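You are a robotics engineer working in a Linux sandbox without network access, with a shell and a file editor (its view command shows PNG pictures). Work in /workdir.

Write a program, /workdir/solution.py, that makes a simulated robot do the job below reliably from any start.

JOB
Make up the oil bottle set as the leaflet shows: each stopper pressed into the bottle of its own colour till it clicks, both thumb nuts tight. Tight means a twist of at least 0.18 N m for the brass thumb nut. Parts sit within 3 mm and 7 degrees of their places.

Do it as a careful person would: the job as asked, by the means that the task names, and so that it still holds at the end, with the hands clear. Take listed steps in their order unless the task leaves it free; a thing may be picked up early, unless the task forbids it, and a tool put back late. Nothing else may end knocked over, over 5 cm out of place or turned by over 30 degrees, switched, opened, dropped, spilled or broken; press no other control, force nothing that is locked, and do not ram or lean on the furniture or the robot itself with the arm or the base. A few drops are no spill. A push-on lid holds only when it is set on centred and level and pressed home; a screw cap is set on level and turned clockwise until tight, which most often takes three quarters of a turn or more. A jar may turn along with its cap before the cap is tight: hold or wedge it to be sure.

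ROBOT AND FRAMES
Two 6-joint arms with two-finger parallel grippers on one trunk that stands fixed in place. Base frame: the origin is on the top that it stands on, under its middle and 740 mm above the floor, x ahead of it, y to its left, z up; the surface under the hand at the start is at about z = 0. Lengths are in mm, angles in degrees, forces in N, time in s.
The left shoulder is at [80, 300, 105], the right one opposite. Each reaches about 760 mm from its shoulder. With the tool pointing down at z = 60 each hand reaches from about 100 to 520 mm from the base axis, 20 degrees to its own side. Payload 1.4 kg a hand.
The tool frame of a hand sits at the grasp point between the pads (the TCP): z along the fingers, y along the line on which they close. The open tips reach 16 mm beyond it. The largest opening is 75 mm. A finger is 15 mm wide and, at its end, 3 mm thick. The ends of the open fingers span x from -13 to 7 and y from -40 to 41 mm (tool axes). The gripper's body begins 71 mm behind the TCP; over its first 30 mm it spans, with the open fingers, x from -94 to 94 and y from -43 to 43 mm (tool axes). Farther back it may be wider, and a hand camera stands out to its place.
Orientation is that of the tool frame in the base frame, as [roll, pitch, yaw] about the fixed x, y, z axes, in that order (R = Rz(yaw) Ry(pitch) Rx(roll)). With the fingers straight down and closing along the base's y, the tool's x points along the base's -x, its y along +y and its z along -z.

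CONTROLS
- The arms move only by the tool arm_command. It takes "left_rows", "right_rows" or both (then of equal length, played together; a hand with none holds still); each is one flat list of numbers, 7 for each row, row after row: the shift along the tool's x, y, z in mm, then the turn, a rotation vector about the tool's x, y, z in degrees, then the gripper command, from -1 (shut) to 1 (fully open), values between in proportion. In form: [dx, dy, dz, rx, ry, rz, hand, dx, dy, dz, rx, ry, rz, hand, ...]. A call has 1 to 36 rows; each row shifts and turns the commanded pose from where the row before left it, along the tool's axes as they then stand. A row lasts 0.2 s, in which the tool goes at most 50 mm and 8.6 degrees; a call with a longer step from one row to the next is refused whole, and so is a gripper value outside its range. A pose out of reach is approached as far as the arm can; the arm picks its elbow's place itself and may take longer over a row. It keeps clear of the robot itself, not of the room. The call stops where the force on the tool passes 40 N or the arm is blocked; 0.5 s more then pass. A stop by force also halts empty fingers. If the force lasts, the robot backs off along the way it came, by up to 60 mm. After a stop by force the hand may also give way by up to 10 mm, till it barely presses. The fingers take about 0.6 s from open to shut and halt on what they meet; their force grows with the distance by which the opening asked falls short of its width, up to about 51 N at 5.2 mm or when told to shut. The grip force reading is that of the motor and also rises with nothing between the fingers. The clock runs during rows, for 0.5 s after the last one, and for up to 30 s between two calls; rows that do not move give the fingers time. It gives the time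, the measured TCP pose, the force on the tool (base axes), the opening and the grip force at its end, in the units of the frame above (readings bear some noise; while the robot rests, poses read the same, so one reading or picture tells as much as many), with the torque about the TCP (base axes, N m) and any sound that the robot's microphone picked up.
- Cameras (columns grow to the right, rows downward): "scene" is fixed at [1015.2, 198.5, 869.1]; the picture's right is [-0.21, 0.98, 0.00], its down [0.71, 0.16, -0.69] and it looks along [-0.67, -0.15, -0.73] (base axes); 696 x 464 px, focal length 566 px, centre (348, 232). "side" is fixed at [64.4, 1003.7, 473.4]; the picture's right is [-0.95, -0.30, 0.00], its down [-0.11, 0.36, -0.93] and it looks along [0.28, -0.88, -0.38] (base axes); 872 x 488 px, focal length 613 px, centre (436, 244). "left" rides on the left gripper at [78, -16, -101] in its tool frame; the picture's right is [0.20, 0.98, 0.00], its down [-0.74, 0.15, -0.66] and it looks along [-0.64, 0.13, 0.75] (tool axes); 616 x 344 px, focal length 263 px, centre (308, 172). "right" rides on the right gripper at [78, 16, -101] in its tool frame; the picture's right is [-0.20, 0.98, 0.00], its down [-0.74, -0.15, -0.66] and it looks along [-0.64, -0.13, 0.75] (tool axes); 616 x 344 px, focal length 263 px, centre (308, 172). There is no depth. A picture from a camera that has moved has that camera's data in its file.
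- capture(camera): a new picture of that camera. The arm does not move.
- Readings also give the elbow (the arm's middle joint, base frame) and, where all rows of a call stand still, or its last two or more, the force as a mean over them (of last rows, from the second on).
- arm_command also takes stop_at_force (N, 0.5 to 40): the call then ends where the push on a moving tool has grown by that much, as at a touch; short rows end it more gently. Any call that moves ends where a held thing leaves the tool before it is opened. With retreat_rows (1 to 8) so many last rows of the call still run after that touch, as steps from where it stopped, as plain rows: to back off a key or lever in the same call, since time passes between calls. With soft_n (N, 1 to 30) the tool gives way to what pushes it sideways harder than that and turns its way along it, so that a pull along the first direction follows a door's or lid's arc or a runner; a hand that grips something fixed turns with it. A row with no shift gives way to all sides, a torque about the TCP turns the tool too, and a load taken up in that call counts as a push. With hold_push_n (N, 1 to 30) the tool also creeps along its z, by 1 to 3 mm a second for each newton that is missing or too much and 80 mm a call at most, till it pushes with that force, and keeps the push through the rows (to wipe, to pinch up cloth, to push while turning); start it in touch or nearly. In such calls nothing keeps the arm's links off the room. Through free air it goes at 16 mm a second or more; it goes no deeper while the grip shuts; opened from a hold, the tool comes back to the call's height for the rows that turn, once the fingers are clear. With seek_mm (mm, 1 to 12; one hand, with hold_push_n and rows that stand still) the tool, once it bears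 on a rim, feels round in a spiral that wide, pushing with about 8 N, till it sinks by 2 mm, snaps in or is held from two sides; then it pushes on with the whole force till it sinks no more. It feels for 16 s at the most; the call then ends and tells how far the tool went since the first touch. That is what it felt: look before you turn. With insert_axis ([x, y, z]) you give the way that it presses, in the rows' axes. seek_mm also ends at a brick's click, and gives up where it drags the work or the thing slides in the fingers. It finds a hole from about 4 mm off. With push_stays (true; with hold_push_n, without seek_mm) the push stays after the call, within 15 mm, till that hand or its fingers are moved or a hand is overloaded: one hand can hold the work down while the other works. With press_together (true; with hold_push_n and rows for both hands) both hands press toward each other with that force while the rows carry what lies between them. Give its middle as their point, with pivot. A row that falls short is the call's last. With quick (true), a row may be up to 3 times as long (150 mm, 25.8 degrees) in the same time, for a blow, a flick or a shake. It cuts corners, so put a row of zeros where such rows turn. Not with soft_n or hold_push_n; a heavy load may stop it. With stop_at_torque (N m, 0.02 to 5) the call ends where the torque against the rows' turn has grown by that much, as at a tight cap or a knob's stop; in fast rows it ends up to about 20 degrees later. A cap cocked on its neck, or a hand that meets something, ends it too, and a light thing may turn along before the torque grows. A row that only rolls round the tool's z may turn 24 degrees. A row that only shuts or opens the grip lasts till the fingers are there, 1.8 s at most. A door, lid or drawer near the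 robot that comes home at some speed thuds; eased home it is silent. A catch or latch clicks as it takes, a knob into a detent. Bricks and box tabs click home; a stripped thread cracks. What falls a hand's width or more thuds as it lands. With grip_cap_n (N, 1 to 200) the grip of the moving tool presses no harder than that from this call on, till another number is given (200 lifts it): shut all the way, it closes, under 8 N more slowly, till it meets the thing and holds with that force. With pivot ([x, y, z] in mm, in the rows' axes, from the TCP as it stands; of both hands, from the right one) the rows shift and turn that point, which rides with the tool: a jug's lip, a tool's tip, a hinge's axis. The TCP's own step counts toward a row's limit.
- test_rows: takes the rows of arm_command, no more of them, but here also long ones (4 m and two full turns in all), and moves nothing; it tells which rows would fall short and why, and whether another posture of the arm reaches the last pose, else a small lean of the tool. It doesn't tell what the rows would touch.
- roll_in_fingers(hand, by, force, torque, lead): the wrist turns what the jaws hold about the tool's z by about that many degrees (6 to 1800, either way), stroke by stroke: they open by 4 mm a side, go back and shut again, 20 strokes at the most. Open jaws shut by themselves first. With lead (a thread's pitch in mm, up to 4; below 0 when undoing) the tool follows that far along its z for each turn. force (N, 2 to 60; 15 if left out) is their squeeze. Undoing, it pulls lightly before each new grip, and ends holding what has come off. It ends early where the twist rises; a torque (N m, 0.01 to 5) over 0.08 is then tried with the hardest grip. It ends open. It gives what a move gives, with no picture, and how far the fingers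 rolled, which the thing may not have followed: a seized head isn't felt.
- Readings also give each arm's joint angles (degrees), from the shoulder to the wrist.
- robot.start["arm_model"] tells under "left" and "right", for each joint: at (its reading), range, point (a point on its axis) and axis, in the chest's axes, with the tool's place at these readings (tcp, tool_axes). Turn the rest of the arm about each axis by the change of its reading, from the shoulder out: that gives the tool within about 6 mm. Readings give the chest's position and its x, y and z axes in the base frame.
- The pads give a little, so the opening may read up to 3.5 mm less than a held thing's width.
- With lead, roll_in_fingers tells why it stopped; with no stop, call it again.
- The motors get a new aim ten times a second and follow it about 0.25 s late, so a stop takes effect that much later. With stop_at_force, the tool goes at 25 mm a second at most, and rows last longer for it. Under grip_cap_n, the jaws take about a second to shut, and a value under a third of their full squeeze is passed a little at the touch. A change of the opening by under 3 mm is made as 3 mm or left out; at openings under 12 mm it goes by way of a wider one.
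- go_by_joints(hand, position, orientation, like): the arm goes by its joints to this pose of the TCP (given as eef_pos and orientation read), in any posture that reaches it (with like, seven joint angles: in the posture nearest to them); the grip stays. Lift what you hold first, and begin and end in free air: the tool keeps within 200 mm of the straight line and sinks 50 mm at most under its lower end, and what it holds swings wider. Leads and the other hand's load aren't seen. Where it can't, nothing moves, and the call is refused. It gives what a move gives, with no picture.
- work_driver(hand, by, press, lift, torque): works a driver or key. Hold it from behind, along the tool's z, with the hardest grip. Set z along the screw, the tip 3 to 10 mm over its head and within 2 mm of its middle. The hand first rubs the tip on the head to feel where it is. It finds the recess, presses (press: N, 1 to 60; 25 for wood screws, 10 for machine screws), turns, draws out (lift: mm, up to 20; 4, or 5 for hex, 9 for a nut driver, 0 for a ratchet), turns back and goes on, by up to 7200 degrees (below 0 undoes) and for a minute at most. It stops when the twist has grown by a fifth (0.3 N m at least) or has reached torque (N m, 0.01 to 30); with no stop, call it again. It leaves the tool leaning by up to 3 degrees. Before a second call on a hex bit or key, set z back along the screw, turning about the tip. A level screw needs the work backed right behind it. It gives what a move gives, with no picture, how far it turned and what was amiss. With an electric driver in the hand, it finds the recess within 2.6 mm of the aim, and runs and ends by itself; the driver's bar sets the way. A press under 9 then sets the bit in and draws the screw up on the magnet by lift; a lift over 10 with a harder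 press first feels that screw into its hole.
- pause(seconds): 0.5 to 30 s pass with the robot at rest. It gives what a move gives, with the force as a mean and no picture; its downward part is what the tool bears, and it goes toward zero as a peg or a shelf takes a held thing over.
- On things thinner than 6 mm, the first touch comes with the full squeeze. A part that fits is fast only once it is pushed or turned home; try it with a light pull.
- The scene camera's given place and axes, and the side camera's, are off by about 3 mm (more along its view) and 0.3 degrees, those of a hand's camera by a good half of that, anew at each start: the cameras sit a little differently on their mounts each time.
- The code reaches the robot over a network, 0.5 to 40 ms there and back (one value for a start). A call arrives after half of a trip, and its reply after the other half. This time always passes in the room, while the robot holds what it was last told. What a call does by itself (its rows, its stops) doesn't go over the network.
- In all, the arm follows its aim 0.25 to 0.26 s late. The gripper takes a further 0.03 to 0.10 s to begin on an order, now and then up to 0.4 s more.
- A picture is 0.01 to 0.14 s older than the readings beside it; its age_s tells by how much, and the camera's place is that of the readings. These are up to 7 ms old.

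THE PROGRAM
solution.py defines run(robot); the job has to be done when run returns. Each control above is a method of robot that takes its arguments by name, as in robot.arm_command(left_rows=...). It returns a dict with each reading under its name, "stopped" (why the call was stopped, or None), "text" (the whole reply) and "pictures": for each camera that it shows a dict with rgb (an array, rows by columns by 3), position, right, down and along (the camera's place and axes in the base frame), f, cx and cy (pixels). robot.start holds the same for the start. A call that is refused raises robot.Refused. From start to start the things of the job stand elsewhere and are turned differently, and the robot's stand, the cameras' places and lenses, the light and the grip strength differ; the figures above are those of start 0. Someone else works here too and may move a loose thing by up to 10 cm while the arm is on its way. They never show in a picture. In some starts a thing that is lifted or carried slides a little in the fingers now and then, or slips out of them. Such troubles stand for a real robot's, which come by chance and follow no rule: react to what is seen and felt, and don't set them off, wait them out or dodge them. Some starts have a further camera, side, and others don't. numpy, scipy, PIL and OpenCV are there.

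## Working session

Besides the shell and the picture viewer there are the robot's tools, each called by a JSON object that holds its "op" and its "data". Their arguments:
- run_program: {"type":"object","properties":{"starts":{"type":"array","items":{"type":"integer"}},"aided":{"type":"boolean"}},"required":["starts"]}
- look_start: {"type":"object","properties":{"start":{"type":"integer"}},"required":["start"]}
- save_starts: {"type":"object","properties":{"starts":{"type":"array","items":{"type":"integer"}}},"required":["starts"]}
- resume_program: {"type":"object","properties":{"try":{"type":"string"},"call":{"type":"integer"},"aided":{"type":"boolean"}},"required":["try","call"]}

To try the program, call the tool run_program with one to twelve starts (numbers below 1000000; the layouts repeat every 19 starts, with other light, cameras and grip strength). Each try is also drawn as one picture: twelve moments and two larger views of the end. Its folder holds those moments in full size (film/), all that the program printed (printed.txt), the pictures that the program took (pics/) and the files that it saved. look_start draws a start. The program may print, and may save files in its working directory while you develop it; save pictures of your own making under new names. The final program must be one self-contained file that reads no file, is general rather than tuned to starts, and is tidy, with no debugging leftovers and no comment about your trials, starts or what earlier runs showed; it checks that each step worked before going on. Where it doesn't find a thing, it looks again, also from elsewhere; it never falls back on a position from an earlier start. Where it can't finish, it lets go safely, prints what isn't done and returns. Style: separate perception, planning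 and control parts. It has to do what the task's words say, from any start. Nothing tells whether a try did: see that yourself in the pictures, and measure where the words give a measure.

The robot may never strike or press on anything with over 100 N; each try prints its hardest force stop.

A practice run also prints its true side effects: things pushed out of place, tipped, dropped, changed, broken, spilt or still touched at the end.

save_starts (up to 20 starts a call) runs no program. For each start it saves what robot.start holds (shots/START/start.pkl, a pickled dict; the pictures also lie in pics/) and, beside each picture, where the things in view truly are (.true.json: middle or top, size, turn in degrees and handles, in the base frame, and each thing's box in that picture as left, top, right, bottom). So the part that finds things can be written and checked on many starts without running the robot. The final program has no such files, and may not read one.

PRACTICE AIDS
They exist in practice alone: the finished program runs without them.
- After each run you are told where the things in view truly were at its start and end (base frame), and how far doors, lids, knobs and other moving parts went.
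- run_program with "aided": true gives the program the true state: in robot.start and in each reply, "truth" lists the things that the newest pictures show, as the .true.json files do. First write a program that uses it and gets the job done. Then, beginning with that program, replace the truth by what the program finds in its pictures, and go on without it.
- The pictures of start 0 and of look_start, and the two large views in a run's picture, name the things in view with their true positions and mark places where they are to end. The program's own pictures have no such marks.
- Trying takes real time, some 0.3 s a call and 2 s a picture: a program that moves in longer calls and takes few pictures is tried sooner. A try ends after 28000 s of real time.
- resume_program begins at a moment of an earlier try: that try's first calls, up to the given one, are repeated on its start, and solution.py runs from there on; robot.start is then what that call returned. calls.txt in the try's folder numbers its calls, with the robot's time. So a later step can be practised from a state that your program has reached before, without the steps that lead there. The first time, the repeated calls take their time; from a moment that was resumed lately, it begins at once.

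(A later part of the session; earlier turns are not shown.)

View /workdir/runs/033_start22/film.png

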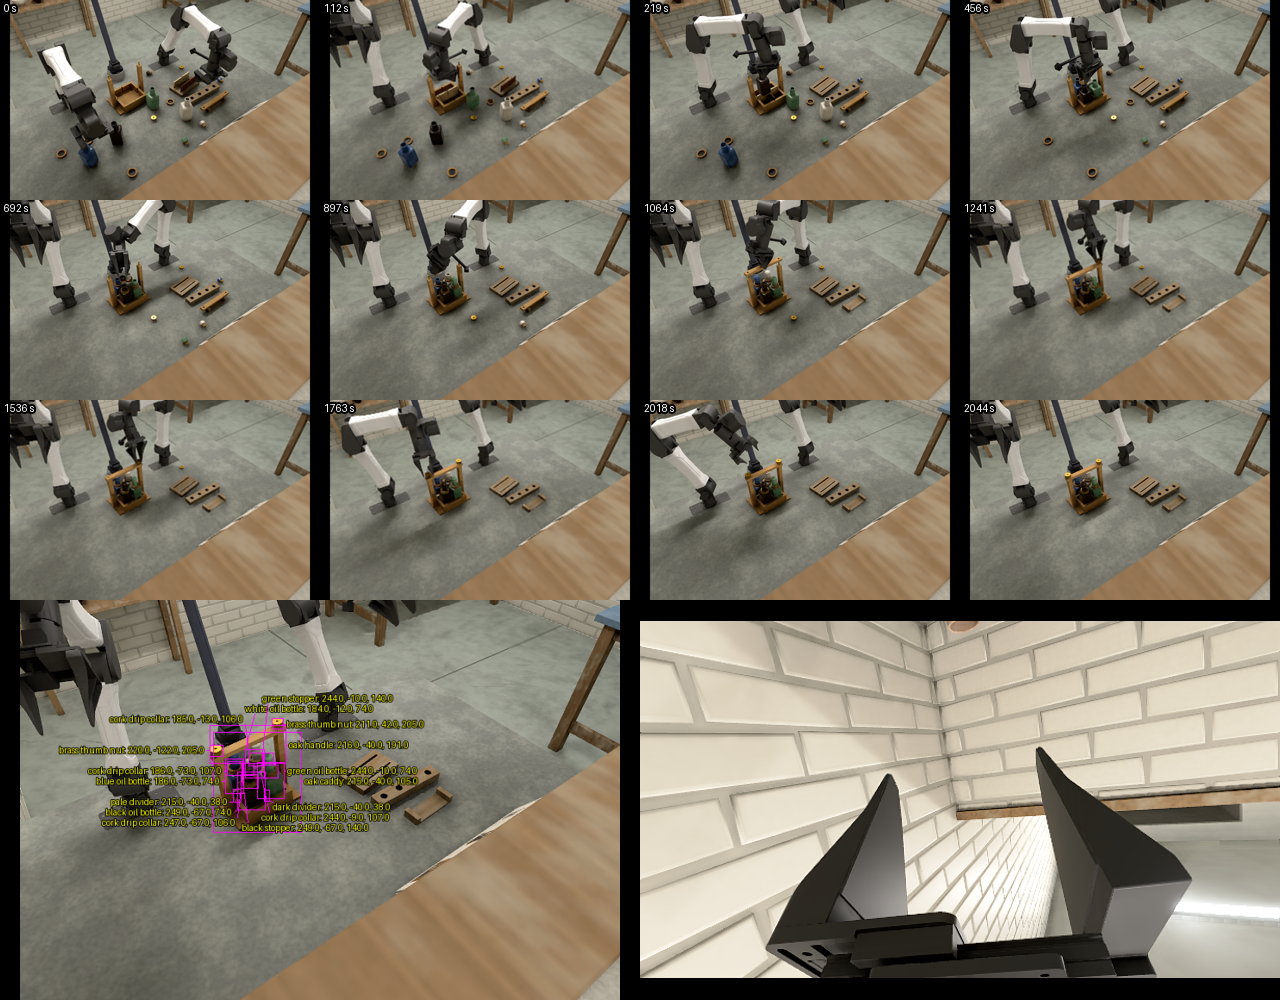

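```bash
cd /workdir; wc -l src/*.py dev/*.py; cat solution.py; cat dev/pj.py; cat dev/lib.py; cat dev/cfg.py; ls runs | tail -8
```

```text
   110 src/a_head.py
   323 src/b_shapes.py
   150 src/c_arm.py
   182 src/d_belief.py
   311 src/e_vision.py
   356 src/f_world.py
   144 src/g_plan.py
   395 src/g_quest.py
   113 src/h_control.py
   365 src/j_job.py
   254 src/k_flow.py
    67 dev/base0.py
    39 dev/boxpose.py
    20 dev/by1.py
     1 dev/cfg.py
    47 dev/col1.py
     7 dev/crop.py
    35 dev/dbg.py
    28 dev/det1.py
    19 dev/dv.py
   410 dev/e1.py
    28 dev/e2.py
    20 dev/e3.py
    38 dev/e4.py
     7 dev/ed.py
    20 dev/err1.py
    30 dev/err2.py
     1 dev/exp.py
    91 dev/fit1.py
    34 dev/fit2.py
    18 dev/fs1.py
    41 dev/fs2.py
    77 dev/fs3.py
    22 dev/fz1.py
    18 dev/fz2.py
    16 dev/g1.py
    19 dev/g2.py
    18 dev/g3.py
     8 dev/h1.py
    14 dev/kin0.py
    21 dev/lay.py
    26 dev/lb1.py
    14 dev/lg1.py
    17 dev/lg2.py
     3 dev/lib.py
     6 dev/lt.py
    13 dev/m.py
    17 dev/mont.py
    12 dev/ortho.py
    11 dev/ov.py
    13 dev/pd1.py
    19 dev/pj.py
    15 dev/plot.py
    24 dev/pr1.py
    26 dev/pr2.py
     7 dev/pr3.py
    65 dev/pr4.py
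    28 dev/pr5.py
    15 dev/pr6.py
    32 dev/pr7.py
    30 dev/pr8.py
    36 dev/px.py
    15 dev/px2.py
    23 dev/px3.py
    24 dev/rec.py
    27 dev/rp.py
    22 dev/sc1.py
    22 dev/sc2.py
    18 dev/sc3.py
    13 dev/shapes1.py
    36 dev/shapes2.py
    38 dev/sim.py
    20 dev/sm.py
    12 dev/sv.py
    13 dev/sw1.py
     8 dev/t1.py
     9 dev/t2.py
    13 dev/t3.py
     6 dev/t4.py
    11 dev/t5.py
     9 dev/t6.py
    16 dev/t7.py
    12 dev/t8.py
     9 dev/th.py
     1 dev/tmp_paint.py
    13 dev/tr.py
  4736 total
import sys; sys.path.insert(0,'/workdir/dev')
from pj import run
from dbg import *
exec(open('/workdir/dev/cfg.py').read())
exec(open('/workdir/dev/exp.py').read())
_complete=Job.complete
def complete(job,seat):
    i=job.seats.index(seat)
    if S.get('last')!=i: save_state(job,str(i));S['last']=i
    _complete(job,seat)
Job.complete=complete
_survey=Job.survey
def survey(job):
    S['w']=job.world;S['job']=job;_survey(job);save_state(job,'s')
    if not MOVE: job.place_caddy=lambda:None
Job.survey=survey
if STEPS is not None: Job.open_seats=lambda job:[job.seats[i] for i in STEPS if not job.seats[i].is_done()]
def run(robot):
    robot=wrap(robot);lib.run(robot)
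    for c in robot.start['pictures']: robot.capture(camera=c)
    say('END')
import glob,os
os.environ['OPENBLAS_NUM_THREADS']='1'
for _f in sorted(glob.glob('/workdir/src/[a-z]_*.py')): exec(compile(open(_f).read(),_f,'exec'))
MOVE=True;STEPS=None
027_start11
028_start11
029_start11
030_start11
031_start11
032_start11
033_start22
033_start24
```

```bash
cd /workdir; cat src/j_job.py
```

```text
# ======================================================================
# Control: moving about, taking and setting down
# ======================================================================
def about(point, covariance, pose):
    """A covariance of steps about a point in the tool's axes, in the axes of a held thing."""
    change = adjoint(inverse(pose) @ shift(*point))
    return change @ covariance @ change.T


class Worker:
    """One arm with its hand and camera, and the simple things that it can do."""

    def __init__(self, robot, world, arm, crew):
        self.world, self.arm, self.crew = world, arm, crew
        self.hand, self.low = Hand(robot, world, arm), False
        self.origin = self.width = None

    def load(self):
        return next((thing for thing in self.world.known() if thing.parent is self.arm), None)

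    def go(self, goal, width=None):
        """Goes to joint angles by a free way, after the other arm has parked."""
        for other in self.crew.values():
            if other is not self:
                other.park()
        self.move(goal, width)

    def park(self):
        if joint_distance(self.arm.joints, parking(self.arm.side)) > 3 * RAD:
            self.move(parking(self.arm.side))

    def move(self, goal, width=None):
        thing, opening = self.load(), max(self.arm.opening, width or 0)
        space = Planner(self.world).space(self.arm, opening, thing, True)
        way = find_way(space, self.hand.joints(), goal) if joint_room(goal) > -0.5 * RAD else None
        if way is None:
            raise Setback("no free way for the %s arm" % self.arm.name)
        self.hand.travel(way, width, 0.7 if thing else 1.0)

    def over(self, tool, least, most):
        """The joint angles that hold the tool as high over a pose as is handy."""
        joints = self.arm.joints_to(moved(tool, np.linspace(most, least, 8)[:, None] * UP))
        return joints[np.argmax(np.minimum(joint_room(joints), 1.5 * RAD))]

    def line(self, tool, start, end, step):
        """The joint angles, a row apart, on an upright line through a tool pose."""
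        heights = np.linspace(start, end, int(abs(end - start) / step) + 2)[1:]
        joints = self.arm.joints_to(moved(tool, heights[:, None] * UP))
        joints = joints[joint_room(joints) > -1.5 * RAD]
        if not len(joints):
            raise Setback("that is out of the %s arm's reach" % self.arm.name)
        return within_range(joints, 0.3 * RAD)

    def hover(self, tool, height):
        self.hand.settle(self.line(tool, height + 1, height, 9)[-1])

    def rise(self, least, most, width=None):
        """Lifts the tool straight up."""
        tool, self.low = self.arm.where(), False
        top = self.arm.tool_at(self.over(tool, least, most))[2, 3] - tool[2, 3]
        self.hand.glide(self.line(tool, 0, np.nan_to_num(top, nan=least), 6), width, 0.8)

    def sight(self, *things, nudges=(0, 3, 10), everywhere=False):
        """Looks at things through the hand's camera, and through the others if it misses one.
        Gives those that none has seen."""
        missed = set(things)
        for name in sorted(self.world.cameras, key=lambda name: name != self.arm.name):
            if name == self.arm.name or (missed or everywhere) and self.world.faces(name, things[-1]):
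                fits = self.world.look(name, *things, extras=max(0, 3 - len(things)), nudges=nudges)
                missed -= {thing for thing, fit in zip(things, fits) if fit}
        return missed

    def view(self, points, near, distance, lowest=0):
        """Takes the hand's camera to where it sees these points; tells whether it could."""
        held = self.load()
        goal = Planner(self.world).viewpoint(self.arm, points, near, distance,
                                             self.arm.opening if held else 75, held, lowest)
        if goal is not None:
            self.go(goal, None if held else 75)
        return goal is not None

    def examine(self, thing, near):
        """Has a close look at a thing from a little way off these joint angles."""
        if not self.view(thing.points(), near, 170 + thing.kind.size / 2):
            return
        world, family = self.world, [*thing.carriers(), thing]
        if len(family) == 1 and thing.kind.size < 150:
            fit = world.look(self.arm.name, thing, nudges=(0, 3, 10))[0]
            if world.recheck(world.picture, thing, fit) or fit is None:
                return
        elif thing not in self.sight(*family, nudges=(0, 3, 12, 45)):
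            return
        elif len(family) > 1:
            world.judge(thing, world.look(self.arm.name, *family)[-1])
        raise Setback("the %s isn't where it was" % thing.name)

    def reach(self, move):
        """Brings the open fingers round a thing; gives the tool's pose in the thing's axes."""
        arm, thing, hand = self.arm, move.thing, self.hand
        lift, first = grasps_of(thing.name).lift, thing.where()

        def tool():
            spin = yaw_of(inverse(thing.where()) @ first) if thing.kind.turns == 4 else 0
            return thing.where() @ turn(2, spin) @ move.hold

        hand.grip(move.width + 2 * move.spare)
        self.go(self.over(tool(), lift, lift + 20))
        for attempt in range(4):
            if thing in self.sight(*thing.carriers()[-1:], thing):
                raise Setback("the %s isn't where it was" % thing.name)
            if attempt and np.linalg.norm((tool() - arm.where())[:2, 3]) < 1.5:
                break
            self.hover(tool(), lift - 4)
        self.low, self.width = True, move.width
        hand.glide(self.line(tool(), lift - 4, 0, 4), shake=1.0)
        self.world.look(arm.name, thing, extras=1)
        if np.linalg.norm((tool() - arm.where())[:3, 3]) > 1.5:
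            hand.settle(self.line(tool(), 1, 0, 9)[-1], strength=0.7)
        if np.linalg.norm((tool() - arm.where())[:3, 3]) > 4.5:
            thing.fumbles[arm] += 1
            raise Setback("the %s hand doesn't get to the %s" % (arm.name, thing.name))
        return inverse(thing.where()) @ tool()

    def take(self, move):
        """Picks a thing up."""
        thing, lift = move.thing, grasps_of(move.thing.name).lift
        self.grasp(thing, self.reach(move))
        self.hand.weight = thing.kind.weight
        self.rise(lift, lift + 15)
        self.check_hold(thing)

    def grasp(self, thing, hold):
        """Shuts the fingers, which centre the thing and turn it square to them."""
        before = self.world.belief.between(self.arm, thing)[0]
        self.origin = thing.parent, thing.pose, thing.freedom
        self.hand.grip(0)
        say("gripped", thing.name, "opening", self.arm.opening, "off", step_between(inverse(hold), before) * DEG)
        spins = thing.kind.turns > 2 and abs(hold[2, 1]) < 0.5
        if spins:
            hold = turn(2, yaw_of(inverse(before) @ inverse(hold))) @ hold
        step = step_between(np.eye(4), before @ hold) * (0, 1, 0, 1, 0, 1)
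        pose = nudged(np.eye(4), step) @ inverse(hold)
        doubt = about((0, 0, 6), spread((0.8, 2, 0.8), (1.2, 0.5, 1.2)), pose)
        thing.put(self.arm, pose, doubt + spread((0, 0, 3 * spins), 0),
                  about((0, 0, 6), spread((0.2, 1.5, 0.2), (0.7, 0.1, 0.7)), pose))

    def holds(self):
        return -4.5 < self.arm.opening - self.width < 5

    def check_hold(self, thing, *others, everywhere=False):
        """Measures a held thing in the fingers, and other things beside it."""
        if not self.holds():
            raise Setback("the %s isn't in the fingers" % thing.name)
        missed = self.sight(*others, thing, nudges=(0, 2, 7), everywhere=everywhere)
        if others and set(others) <= missed:
            raise Setback("the %s isn't where it was" % others[-1].name)

    def open_up(self):
        self.hand.weight = 0.0
        self.hand.glide(self.hand.joints()[None], shake=0.7)
        self.hand.grip(self.width + 2 * NARROW + 1)

    def let_go(self, thing, seat, spin):
        """Opens the fingers and notes the thing as lying in a seat."""
        self.open_up()
        pose = seat.pose @ spin
        loose = sliding(pose, 60 * seat.play / thing.kind.size, seat.play)
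        tipping = level_spread(pose, (0.3, 0.3, 0), (0.3, 0.3, 0.6))
        if seat.support is None:
            self.world.belief.hand_over(thing, None)
            change = step_between(pose, thing.pose)
            turned = np.arctan2(dot(change[:3], pose[2, :3]), 1)
            pose = frame(turn(2, turned)[:3, :3] @ pose[:3, :3], (*thing.pose[:2, 3], pose[2, 3]))
            thing.put(None, pose, loose + tipping * 0.1, sliding(pose, 50 / thing.kind.size))
        else:
            thing.put(seat.support, pose, loose + tipping, loose + 2 * tipping, 1.5)
        seat.holder, seat.turned = thing, 0.0

    def withdraw(self):
        """Makes ready for a new attempt: notes what has left the fingers and lifts the hand."""
        thing = self.load()
        if thing and not self.holds():
            self.hand.weight = 0.0
            thing.fumbles[self.arm] += 1
            parent, pose, freedom = self.origin
            if parent and np.linalg.norm((parent.where() @ pose - thing.where())[:2, 3]) < 15:
                thing.put(parent, pose, 9 * freedom, freedom)
            else:
                self.world.lose(thing)
        if self.low:
            if not self.load():
                self.open_up()
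            self.rise(30, 65)

    def press(self):
        """Presses down what the fingers hold, harder stroke by stroke; tells whether it clicked."""
        stroke = np.array([0.25, 0.5, 0.75, 0.92, 1, 1, 1, 0.7, 0.35, 0])
        joints = np.tile(self.hand.joints(), (len(stroke), 1))
        for force in (11, 15, 19, 23, 27, 31):
            self.hand.sounds = []
            self.hand.glide(joints, shake=0.5, push=force * stroke)
            say("  pressed", force, self.hand.sounds, self.arm.reading[:3, 3], self.arm.force)
            if {"snap", "click"} & set(self.hand.sounds):
                return True
        return False


class Screwing:
    """Turns a nut clockwise on its stud, the hand swinging round it stroke by stroke."""

    PITCH, TRAVEL, TWIST = 1.0, 6.8, 0.42

    def __init__(self, worker, seat, move, span):
        self.worker, self.arm, self.hand = worker, worker.arm, worker.hand
        self.seat, self.move, self.span, self.nut = seat, move, span, move.thing

    def joints(self, start, end):
        angles = np.linspace(start, end, int(abs(end - start) / (7.5 * RAD)) + 2)[1:]
        return within_range(self.arm.joints_to(self.nut.where() @ turn(2, -angles) @ self.move.hold))

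    def grip(self, force):
        self.hand.grip(0, force)
        if not self.worker.holds():
            raise Setback("the nut isn't in the fingers")

    def run_down(self):
        """One stroke with a light grip, which slips once the nut is down."""
        self.grip(12)
        self.hand.glide(self.joints(0, self.span), shake=0.4, push=1.5)
        return self.span

    def tighten(self):
        """One stroke with a hard grip and a limited twist.  Gives the angle turned, or None
        when the nut has borne well over the twist that is asked for."""
        self.grip(200)
        angle = borne = 0.0
        start = self.arm.where()
        for _ in range(int(self.span / (2 * RAD))):
            self.hand.glide(self.joints(angle, angle), shake=0.4, push=1.5, twist=self.TWIST)
            angle, twist = -yaw_of(self.arm.where() @ inverse(start)), self.arm.torque[2]
            borne = borne + max(twist - 0.2, 0) if twist > 0.1 else 0.0
            say("   twist %.0f T %.2f" % (angle / RAD, twist), self.arm.force, self.arm.opening)
            if borne > 0.27:
                return None
            if angle > self.span - 4 * RAD:
                break
        return angle

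    def swing_back(self, angle):
        world, nut, move = self.worker.world, self.nut, self.move
        self.hand.glide(self.joints(angle, angle), shake=0.4)
        self.hand.grip(move.width + 2 * move.spare)
        self.seat.turned += angle / (2 * np.pi)
        left = nut.pose[2, 3] - self.seat.pose[2, 3] + self.TRAVEL
        nut.pose = nut.pose @ shift(z=-np.clip(left, 0, self.PITCH * angle / (2 * np.pi)))
        world.belief.loosen(nut, spread(0, (0, 0, 0.3)))
        self.hand.glide(self.joints(angle, 0), shake=0.8)
        if nut in self.worker.sight(world["caddy"], world["handle"], nut, nudges=(0, 3)):
            raise Setback("the nut isn't where it was")
        say("  stroke %.1f" % self.seat.turned, nut.pose[:3, 3], world["handle"].pose[:3, 3])
        if np.linalg.norm((nut.where() @ move.hold - self.arm.where())[:3, 3]) > 1.5:
            self.hand.settle(self.joints(0, 0)[0], strength=0.7)

    def carry_out(self):
        """Tells whether the nut came tight."""
        self.worker.reach(self.move)
        while self.seat.turned < self.TRAVEL / self.PITCH:
            self.swing_back(self.run_down())
        for _ in range(int(4 * np.pi / self.span) + 1):
            angle = self.tighten()
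            if angle is None:
                return True
            self.swing_back(angle)
        return False


class Insertion:
    """Brings a held thing down into its seat, by eye and by feel."""

    def __init__(self, worker, thing, seat, spin):
        self.worker, self.arm, self.hand = worker, worker.arm, worker.hand
        self.thing, self.seat, self.spin = thing, seat, spin
        self.supports = [*seat.support.carriers(), seat.support, *seat.beside] if seat.support else []

    def goal(self):
        return self.seat.place() @ self.spin

    def tool(self):
        return self.goal() @ inverse(self.thing.pose)

    def above(self):
        return self.worker.over(self.tool(), self.seat.lift, self.seat.lift + 18)

    def look(self, everywhere=False):
        """Measures how far the thing is off sideways, at worst, and how high it is."""
        self.worker.check_hold(self.thing, *self.supports, everywhere=everywhere)
        points = self.thing.points()
        off = points - carry(self.goal() @ inverse(self.thing.where()), points)
        say("   miss", step_between(self.goal(), self.thing.where()) * DEG, "F", self.arm.force)
        return np.linalg.norm(off[:, :2], axis=1).max(), off[:, 2].mean()

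    def lower(self, start, end, step, **options):
        self.hand.glide(self.worker.line(self.tool(), start, end, step), **options)

    def align(self, height):
        for _ in range(3):
            self.worker.hover(self.tool(), height)
            if self.look()[0] < self.seat.play + 0.5:
                break

    def feel(self, height, radius, phase):
        """Rubs the thing lightly round a spiral where it bears on a rim."""
        part = np.linspace(0, 1, 33)
        angle = phase + 2 * np.pi * (1.2 + radius / 2) * part ** 0.7
        offsets = np.c_[np.cos(angle), np.sin(angle), 0 * part] * radius * part[:, None] ** 0.6
        twist = np.sin(17 * part) * 2 * radius / self.thing.kind.size * (self.thing.kind.turns < 24)
        tools = moved(self.goal() @ turn(2, twist) @ inverse(self.thing.pose), offsets + height * UP)
        joints = self.arm.joints_to(tools)
        usable = joint_room(joints) > 0
        if usable.any():
            self.hand.glide(joints[usable], shake=1.0, push=np.minimum(part * 20, 2.0)[usable])

    def note_inside(self):
        """Tells the filter that the thing is within its play of the seat, sideways."""
        support, belief = self.seat.support, self.thing.belief
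        pose = belief.between(support, self.thing)[0]
        pose[:2, 3] = self.seat.pose[:2, 3]
        belief.observe(support, self.thing, pose,
                       np.diag([0, 0, 0, 1, 1, 0]) / (0.3 + 0.7 * self.seat.play) ** 2)

    def pass_gate(self, gate, height):
        """Gets the thing past one rim, from a height over it; gives the height that it reaches."""
        for attempt in range(6):
            if not gate + 3 < height < gate + 9:
                self.lower(height, gate + 4, 5)
            if attempt or gate == self.seat.gates[0]:
                self.align(gate + 4)
            self.lower(gate + 4, max(gate - 9, -2), 1.3)
            self.arm.strain(1.5)
            height = self.look()[1]
            if height > gate - 3:
                height = self.look(everywhere=True)[1]
                self.feel(height - 1, min(2 + attempt, 5), 2.4 * attempt)
                self.arm.strain(1.5)
                height = self.look()[1]
                say("  felt")
            say("  gate", gate, "height %.1f" % height)
            if height < gate - 3:
                self.note_inside()
                return height
        raise Setback("the %s doesn't go in" % self.thing.name)

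    def carry_out(self):
        self.worker.go(self.above())
        height = self.look(everywhere=bool(self.supports))[1]
        self.worker.low = True
        for gate in self.seat.gates:
            height = self.pass_gate(gate, height)
        rests = self.seat.support and not self.seat.early
        self.lower(height, self.seat.early - (4.5 if rests else 2), 3.5)
        self.arm.strain(1.5)
        height = self.look()[1] - self.seat.early
        say("  down %.1f" % height)
        if height > 7 or rests and height < -3:
            raise Setback("the %s doesn't come to rest in its place" % self.thing.name)
```

```bash
cd /workdir; cat src/k_flow.py src/h_control.py
```

```text
# ======================================================================
# Control: the job as a whole
# ======================================================================
class Job:
    """Fills the seats in the leaflet's order and mends what goes wrong on the way."""

    def __init__(self, robot):
        self.world = World(robot)
        self.crew = {}
        self.crew.update({arm: Worker(robot, self.world, arm, self.crew)
                          for arm in self.world.arms.values()})
        self.seats, self.label_votes = seats_of(self.world), 0.0

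    def unfold(self):
        """Lifts both hands clear of the table, whatever stands on it."""
        for arm, worker in self.crew.items():
            joints = worker.hand.joints() - (0, 25 * RAD, 0, 0, 0, 0)
            worker.hand.travel([joints, parking(arm.side)])

    def inspect(self, name):
        picture = self.world.inspect(name)
        if self.world["caddy"].found and abs(self.label_votes) < 1.9:
            self.label_votes += self.world.label_votes(picture)

    def look_round(self):
        """Inspects the table through the fixed cameras and those of the empty hands."""
        for name in self.world.cameras:
            if name not in SIDES:
                self.inspect(name)
        for arm, worker in self.crew.items():
            if not self.carrier():
                worker.go(lookout(arm.side), 75)
                self.inspect(arm.name)

    def look_at(self, points, distance):
        """Inspects some points from well above, through the nearer hand's camera."""
        place = points.mean(0)
        workers = self.carrier()[:1] if self.carrier() else self.crew.values()
        for worker in sorted(workers, key=lambda worker: -worker.arm.side * place[1]):
            near = np.array([np.arctan2(place[1] - 300 * worker.arm.side, max(place[0] - 60, 60)),
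                             (np.hypot(place[0] - 60, place[1] - 300 * worker.arm.side) - 380) / 400,
                             0.1, -0.4, 0, 0])
            if worker.view(points, near, distance, 200):
                return self.inspect(worker.arm.name)

    def search(self, wanted, views):
        """Looks where the table is least known, until none of the wanted things is missing."""
        for _ in range(views):
            if not wanted():
                break
            say("search", [thing.name for thing in self.world.things if not thing.found])
            points = self.world.unseen_place()
            self.look_at(points, 330)
            self.world.coverage += 0.1 * (cdist(GROUND, points).min(1) < 50)

    def survey(self):
        """Finds all things, and tells the caddy's front from its back."""
        world, caddy = self.world, self.world["caddy"]
        self.look_round()
        self.search(lambda: any(not thing.found for thing in world.things), 6)
        for side in (-1, 1) * 2:
            if caddy.found and abs(self.label_votes) < 1.9:
                self.look_at(carry(caddy.where(), corners((-40, 75 * side, 20), (40, 90 * side, 30))), 280)
        if abs(self.label_votes) < 0.5:
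            raise Setback("the caddy's label hasn't been seen")
        if self.label_votes < 0:
            world.belief.recast(caddy, turn(2, np.pi))
        self.label_votes = np.inf

    def spares(self, name):
        """The known things of a name that haven't been seated."""
        seated = [seat.holder for seat in self.seats if seat.is_filled()]
        return [thing for thing in self.world.known() if thing.name == name and thing not in seated]

    def fetch(self, plan):
        """Plans a move, has a close look at its thing, plans anew and picks the thing up."""
        move = plan()
        for _ in range(3):
            if not np.isfinite(move.cost):
                break
            worker, thing = self.crew[move.arm], move.thing
            lift, seen = grasps_of(thing.name).lift, thing.where()
            worker.examine(thing, worker.over(seen @ move.hold, lift, lift + 20))
            if move.seat.support or np.abs(step_between(seen, thing.where()) / ([0.1] * 3 + [8] * 3)).max() > 1:
                move = plan()
            if move.arm is worker.arm and move.thing is thing:
                say("==", thing.name, worker.arm.name, "%.1f" % move.cost, "to", move.seat.support and move.seat.support.name, move.seat.pose[:3, 3], "hold", step_between(np.eye(4), move.hold @ inverse(POINTING_DOWN)) * DEG)
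                worker.take(move)
                return worker, thing, move.seat
        raise Setback("no way found to take the next part to its place")

    def deliver(self, worker, thing, seat):
        """Sets a held thing into a seat; on the table instead if it can't be reached as it is held."""
        cost, spin = Planner(self.world).setting(worker.arm, thing, seat)
        if seat.support and np.isfinite(cost):
            worker.examine(seat.support, Insertion(worker, thing, seat, spin).above())
            cost, spin = Planner(self.world).setting(worker.arm, thing, seat)
        if not np.isfinite(cost):
            return self.put_aside(worker, thing, seat if seat.support else None)
        Insertion(worker, thing, seat, spin).carry_out()
        seat.fast, lift = False, grasps_of(thing.name).lift
        try:
            seat.fast = bool(seat.support) and "stopper" in thing.name and worker.press()
        finally:
            worker.let_go(thing, seat, spin)
        worker.rise(lift, lift + 20)
        fit = self.world.look(worker.arm.name, *thing.carriers(), thing, extras=0)[-1]
        say("released", thing.name, fit and round(fit.matched, 2), step_between(seat.pose @ spin, thing.pose) * DEG)
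        if seat.support is None:
            self.world.recheck(self.world.picture, thing, fit)
        elif fit is False:
            self.confirm(worker, thing)

    def confirm(self, worker, thing):
        """Looks from other sides for a thing that didn't show in its seat."""
        for _ in range(3):
            with contextlib.suppress(Setback):
                return worker.examine(thing, worker.hand.joints())
            if not thing.found:
                raise Setback("the %s isn't in its place" % thing.name)

    def put_aside(self, worker, thing, seat=None):
        spot = Planner(self.world).resting_place(worker.arm, thing, seat)
        if spot is None:
            raise Setback("no place found to put down the %s" % thing.name)
        self.deliver(worker, thing, spot)

    def carrier(self):
        return next(((worker, worker.load()) for worker in self.crew.values() if worker.load()), None)

    def place_caddy(self):
        """Moves the caddy to where both arms can work on it, if need be."""
        caddy, left = self.world["caddy"], [seat for seat in self.seats if not seat.is_filled()]
        if self.carrier() and self.carrier()[1] is not caddy:
            self.put_aside(*self.carrier())
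        stand = Planner(self.world).better_stand(left)
        if stand is None:
            return
        say("stand", stand.pose[:3, 3], yaw_of(stand.pose) / RAD)
        for thing in Planner(self.world).in_the_way(stand.pose, 16):
            reserved = [(caddy.kind, stand.pose)]
            self.deliver(*self.fetch(lambda: Planner(self.world, None, reserved).relay(
                thing, None, (300, 170 * np.sign(thing.middle()[1] - stand.pose[1, 3])))))
        if self.carrier():
            self.deliver(*self.carrier(), stand)
        else:
            self.deliver(*self.fetch(lambda: Planner(self.world).direct(caddy, stand)))

    def fill(self, seat):
        """Brings a thing into a seat, by way of the table if need be."""
        for _ in range(4):
            self.search(lambda: not self.world["caddy"].found
                        or not (seat.is_filled() or self.spares(seat.name)), 10)
            if seat.is_filled():
                return
            if not self.world["caddy"].found or not self.spares(seat.name):
                raise Setback("the caddy or the %s can't be found" % seat.name)
            if not self.carrier():
                self.deliver(*self.fetch(
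                    lambda: Planner(self.world).next_move(self.spares(seat.name), seat)))
            elif self.carrier()[1].name == seat.name:
                self.deliver(*self.carrier(), seat)
            else:
                self.put_aside(*self.carrier())
        if not seat.is_filled():
            raise Setback("the %s isn't in its place yet" % seat.name)

    def fasten(self, seat):
        """Screws a seated nut tight, or presses a seated stopper home."""
        thing, planner = seat.holder, Planner(self.world)
        move, span = planner.swing(thing) if seat.name == "nut" else (planner.regrip(thing), 0)
        if not np.isfinite(move.cost):
            raise Setback("no way found to get at the %s" % thing.name)
        say("== fasten", thing.name, move.arm.name, "%.1f" % move.cost, span / RAD)
        worker = self.crew[move.arm]
        worker.examine(thing, worker.over(thing.where() @ move.hold, 24, 44))
        if span:
            seat.fast = Screwing(worker, seat, move, span).carry_out()
        else:
            worker.reach(move)
            worker.hand.grip(0)
            seat.fast = worker.holds() and worker.press()
        worker.withdraw()
        if not seat.fast:
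            thing.fumbles[move.arm] += 1
            raise Setback("the %s isn't fast" % thing.name)

    def complete(self, seat):
        self.fill(seat)
        if not seat.is_done():
            self.fasten(seat)

    def review(self):
        """Parks the hands and looks over the finished set once more."""
        world, caddy = self.world, self.world["caddy"]
        self.look_at(caddy.points(), 300)
        self.clear_away()
        self.look_round()
        if not caddy.found:
            raise Setback("the caddy isn't where it was")

    def clear_away(self):
        """Lifts the hands off their work and parks those that are empty."""
        for worker in self.crew.values():
            worker.withdraw()
        for name in self.world.cameras:
            if name not in SIDES and self.world["caddy"].found:
                self.world.look(name, self.world["caddy"], nudges=(0, 3, 12, 45))
        for worker in self.crew.values():
            if not worker.load():
                worker.park()

    def attempt(self, step, *arguments):
        """Does a step, again after a setback; tells whether it worked."""
        for tries in range(7):
            try:
                if tries:
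                    self.clear_away()
                    self.look_round()
                step(*arguments)
                return True
            except (Setback, self.world.robot.Refused) as setback:
                print("Setback:", setback)
                say("SETBACK", setback)
        return False

    def open_seats(self):
        return [seat for seat in self.seats if not seat.is_done()]

    def perform(self):
        self.unfold()
        if not self.attempt(self.survey):
            return
        self.attempt(self.place_caddy)
        for _ in range(2 * len(self.seats)):
            if not self.open_seats() or not self.attempt(self.complete, self.open_seats()[0]):
                break
        self.attempt(self.review)

    def leave(self):
        """Puts down what a hand still holds, and parks the hands."""
        if self.carrier():
            self.put_aside(*self.carrier())
        self.clear_away()


def run(robot):
    job = Job(robot)
    job.perform()
    job.attempt(job.leave)
    for seat in job.open_seats():
        print("Not done: the %s %s." % (seat.name, "isn't fast" if seat.is_filled() else "isn't in place"))
    if not job.open_seats():
        print("The set is made up.")
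# ======================================================================
# Control: driving the arms
# ======================================================================
STICKING = np.array([0.18, 0.3, 0.25, 0.3, 0.25, 0.22]) * RAD
FADING = (2.2, -2.0, 1.7, -1.45, 1.2, -1.0, 0.8, -0.55, 0.3, 0)


class Setback(Exception):
    """A step went wrong in a way that a new attempt may mend."""


class Hand:
    """Drives one arm through joint angles, given as its readings should show them.

    The joints stick and trail their command, so fine moves shake them a little and lead them
    by the lag that was last seen."""

    def __init__(self, robot, world, arm):
        self.robot, self.world, self.arm = robot, world, arm
        self.aim, self.width, self.lag = arm.reading.copy(), 75.0, np.zeros(6)
        self.weight, self.sounds = 0.0, []

    def joints(self):
        return joints_for(self.arm.side, self.arm.reading)

    def command(self):
        return joints_for(self.arm.side, self.aim)

    def send(self, joints, width=None, **options):
        """Plays commanded joint angles, one set a row; tells whether all rows were played."""
        if not np.isfinite(joints).all():
            raise Setback("that is out of the %s arm's reach" % self.arm.name)
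        self.width = float(np.clip(self.width if width is None else width, 0, 75))
        rows, aims = [], [self.aim]
        for aim in tool_pose(self.arm.side, np.array(joints)):
            size = np.linalg.norm(step_between(aims[-1], aim).reshape(2, 3), axis=1)
            for left in range(int(max(size / (8.4 * RAD, 49))) + 1, 0, -1):
                step = step_between(aims[-1], aim) / left
                angles, way = (step[:3] / RAD).round(2), step[3:].round(1)
                rows.append([*way, *angles, self.width / 37.5 - 1])
                aims.append(nudged(aims[-1], np.r_[angles * RAD, way]))
        for first in range(0, len(rows), 36):
            flat = np.ravel(rows[first:first + 36]).tolist()
            reply = self.robot.arm_command(**{self.arm.name + "_rows": flat}, **options)
            self.world.read(reply)
            self.aim = aims[min(first + 36, len(rows))]
            self.sounds += re.findall(r"\w+", str(reply.get("heard", "")))
            say(*[line for line in reply["text"].split("\n") if "heard" in line or "stopped" in line or "out of reach" in line])
            if reply["stopped"]:
                self.anchor(reply)
                raise Setback("the %s arm was %s" % (self.arm.name, reply["stopped"]))
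            if "out of reach" in reply["text"]:
                self.anchor(reply)
                return False
        return True

    def anchor(self, reply):
        """Makes the command known again, after the robot has cut some rows short."""
        name, self.aim = self.arm.name, self.arm.reading.copy()
        with contextlib.suppress(self.robot.Refused):
            self.world.read(self.robot.go_by_joints(
                hand=name, position=list(reply[name + "_eef_pos"]),
                orientation=list(reply[name + "_orientation"]),
                like=list(reply[name + "_joint angles"])))

    def led(self, joints, push=0.0, twist=0.0):
        """The command that holds these angles against the load's weight, and there pushes down
        and twists clockwise."""
        force, torque = np.multiply.outer(push - self.weight, UP), np.multiply.outer(twist, UP)
        return joints + self.lag - giving_way(self.arm.side, joints, force, torque)

    def travel(self, path, width=None, pace=1.0):
        """Goes briskly through waypoints, easing into each."""
        rows, start = [], self.command()
        for end in self.led(np.asarray(path)):
            poses = tool_pose(self.arm.side, np.linspace(start, end, 12))
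            steps = np.linalg.norm(step_between(poses[:-1], poses[1:]).reshape(-1, 2, 3), axis=2)
            count = int(17 / pace * (steps / (8 * RAD, 44)).max()) + 2
            part = np.linspace(0, 1, count + 1)[1:, None]
            rows += list(start + (end - start) * part ** 2 * (3 - 2 * part))
            start = end
        self.send(rows + rows[-1:], width)
        if joint_distance(self.joints(), path[-1]) > 3 * RAD:
            raise Setback("the %s arm was held up on its way" % self.arm.name)

    def check_near(self, target):
        """Fine moves aren't planned round obstacles, so they have to be short."""
        step = step_between(self.arm.reading, tool_pose(self.arm.side, np.nan_to_num(target)))
        if np.linalg.norm(step[3:]) + 100 * np.linalg.norm(step[:3]) > 75:
            raise Setback("the %s hand is too far from its work" % self.arm.name)

    def settle(self, target, width=None, strength=1.0):
        """Goes the short way to joint angles in free air and shakes the joints into place."""
        self.check_near(target)
        goal = self.led(target)
        way = np.where(goal > self.command(), 1, -1)
        count = int(joint_distance(target, self.joints()) / (1.5 * RAD))
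        rows = list(np.linspace(self.command(), goal, count + 1)[1:])
        rows += [goal + way * STICKING * size for size in FADING if abs(size) <= 2.2 * strength]
        if self.send(rows, width):
            self.lag += 0.3 * np.clip(target - self.joints(), -0.4 * RAD, 0.4 * RAD)

    def glide(self, targets, width=None, shake=1.3, push=0.0, twist=0.0):
        """Goes through joint angles, one set a row, keeping the joints from sticking."""
        self.check_near(targets[0])
        signs = (-1) ** (np.arange(len(targets))[:, None] + np.array([0, 0, 1, 0, 0, 1]))
        goals = self.led(targets, push, twist)
        rows = list(goals + signs * STICKING * shake)
        tail = [goals[-1] + signs[-1] * STICKING * shake * size for size in (-0.7, 0.4, 0)]
        return self.send(rows + (tail if shake else rows[-1:]), width)

    def grip(self, width, force=200):
        return self.send([self.command()] * (4 if width or force == 200 else 6), width, grip_cap_n=force)
```

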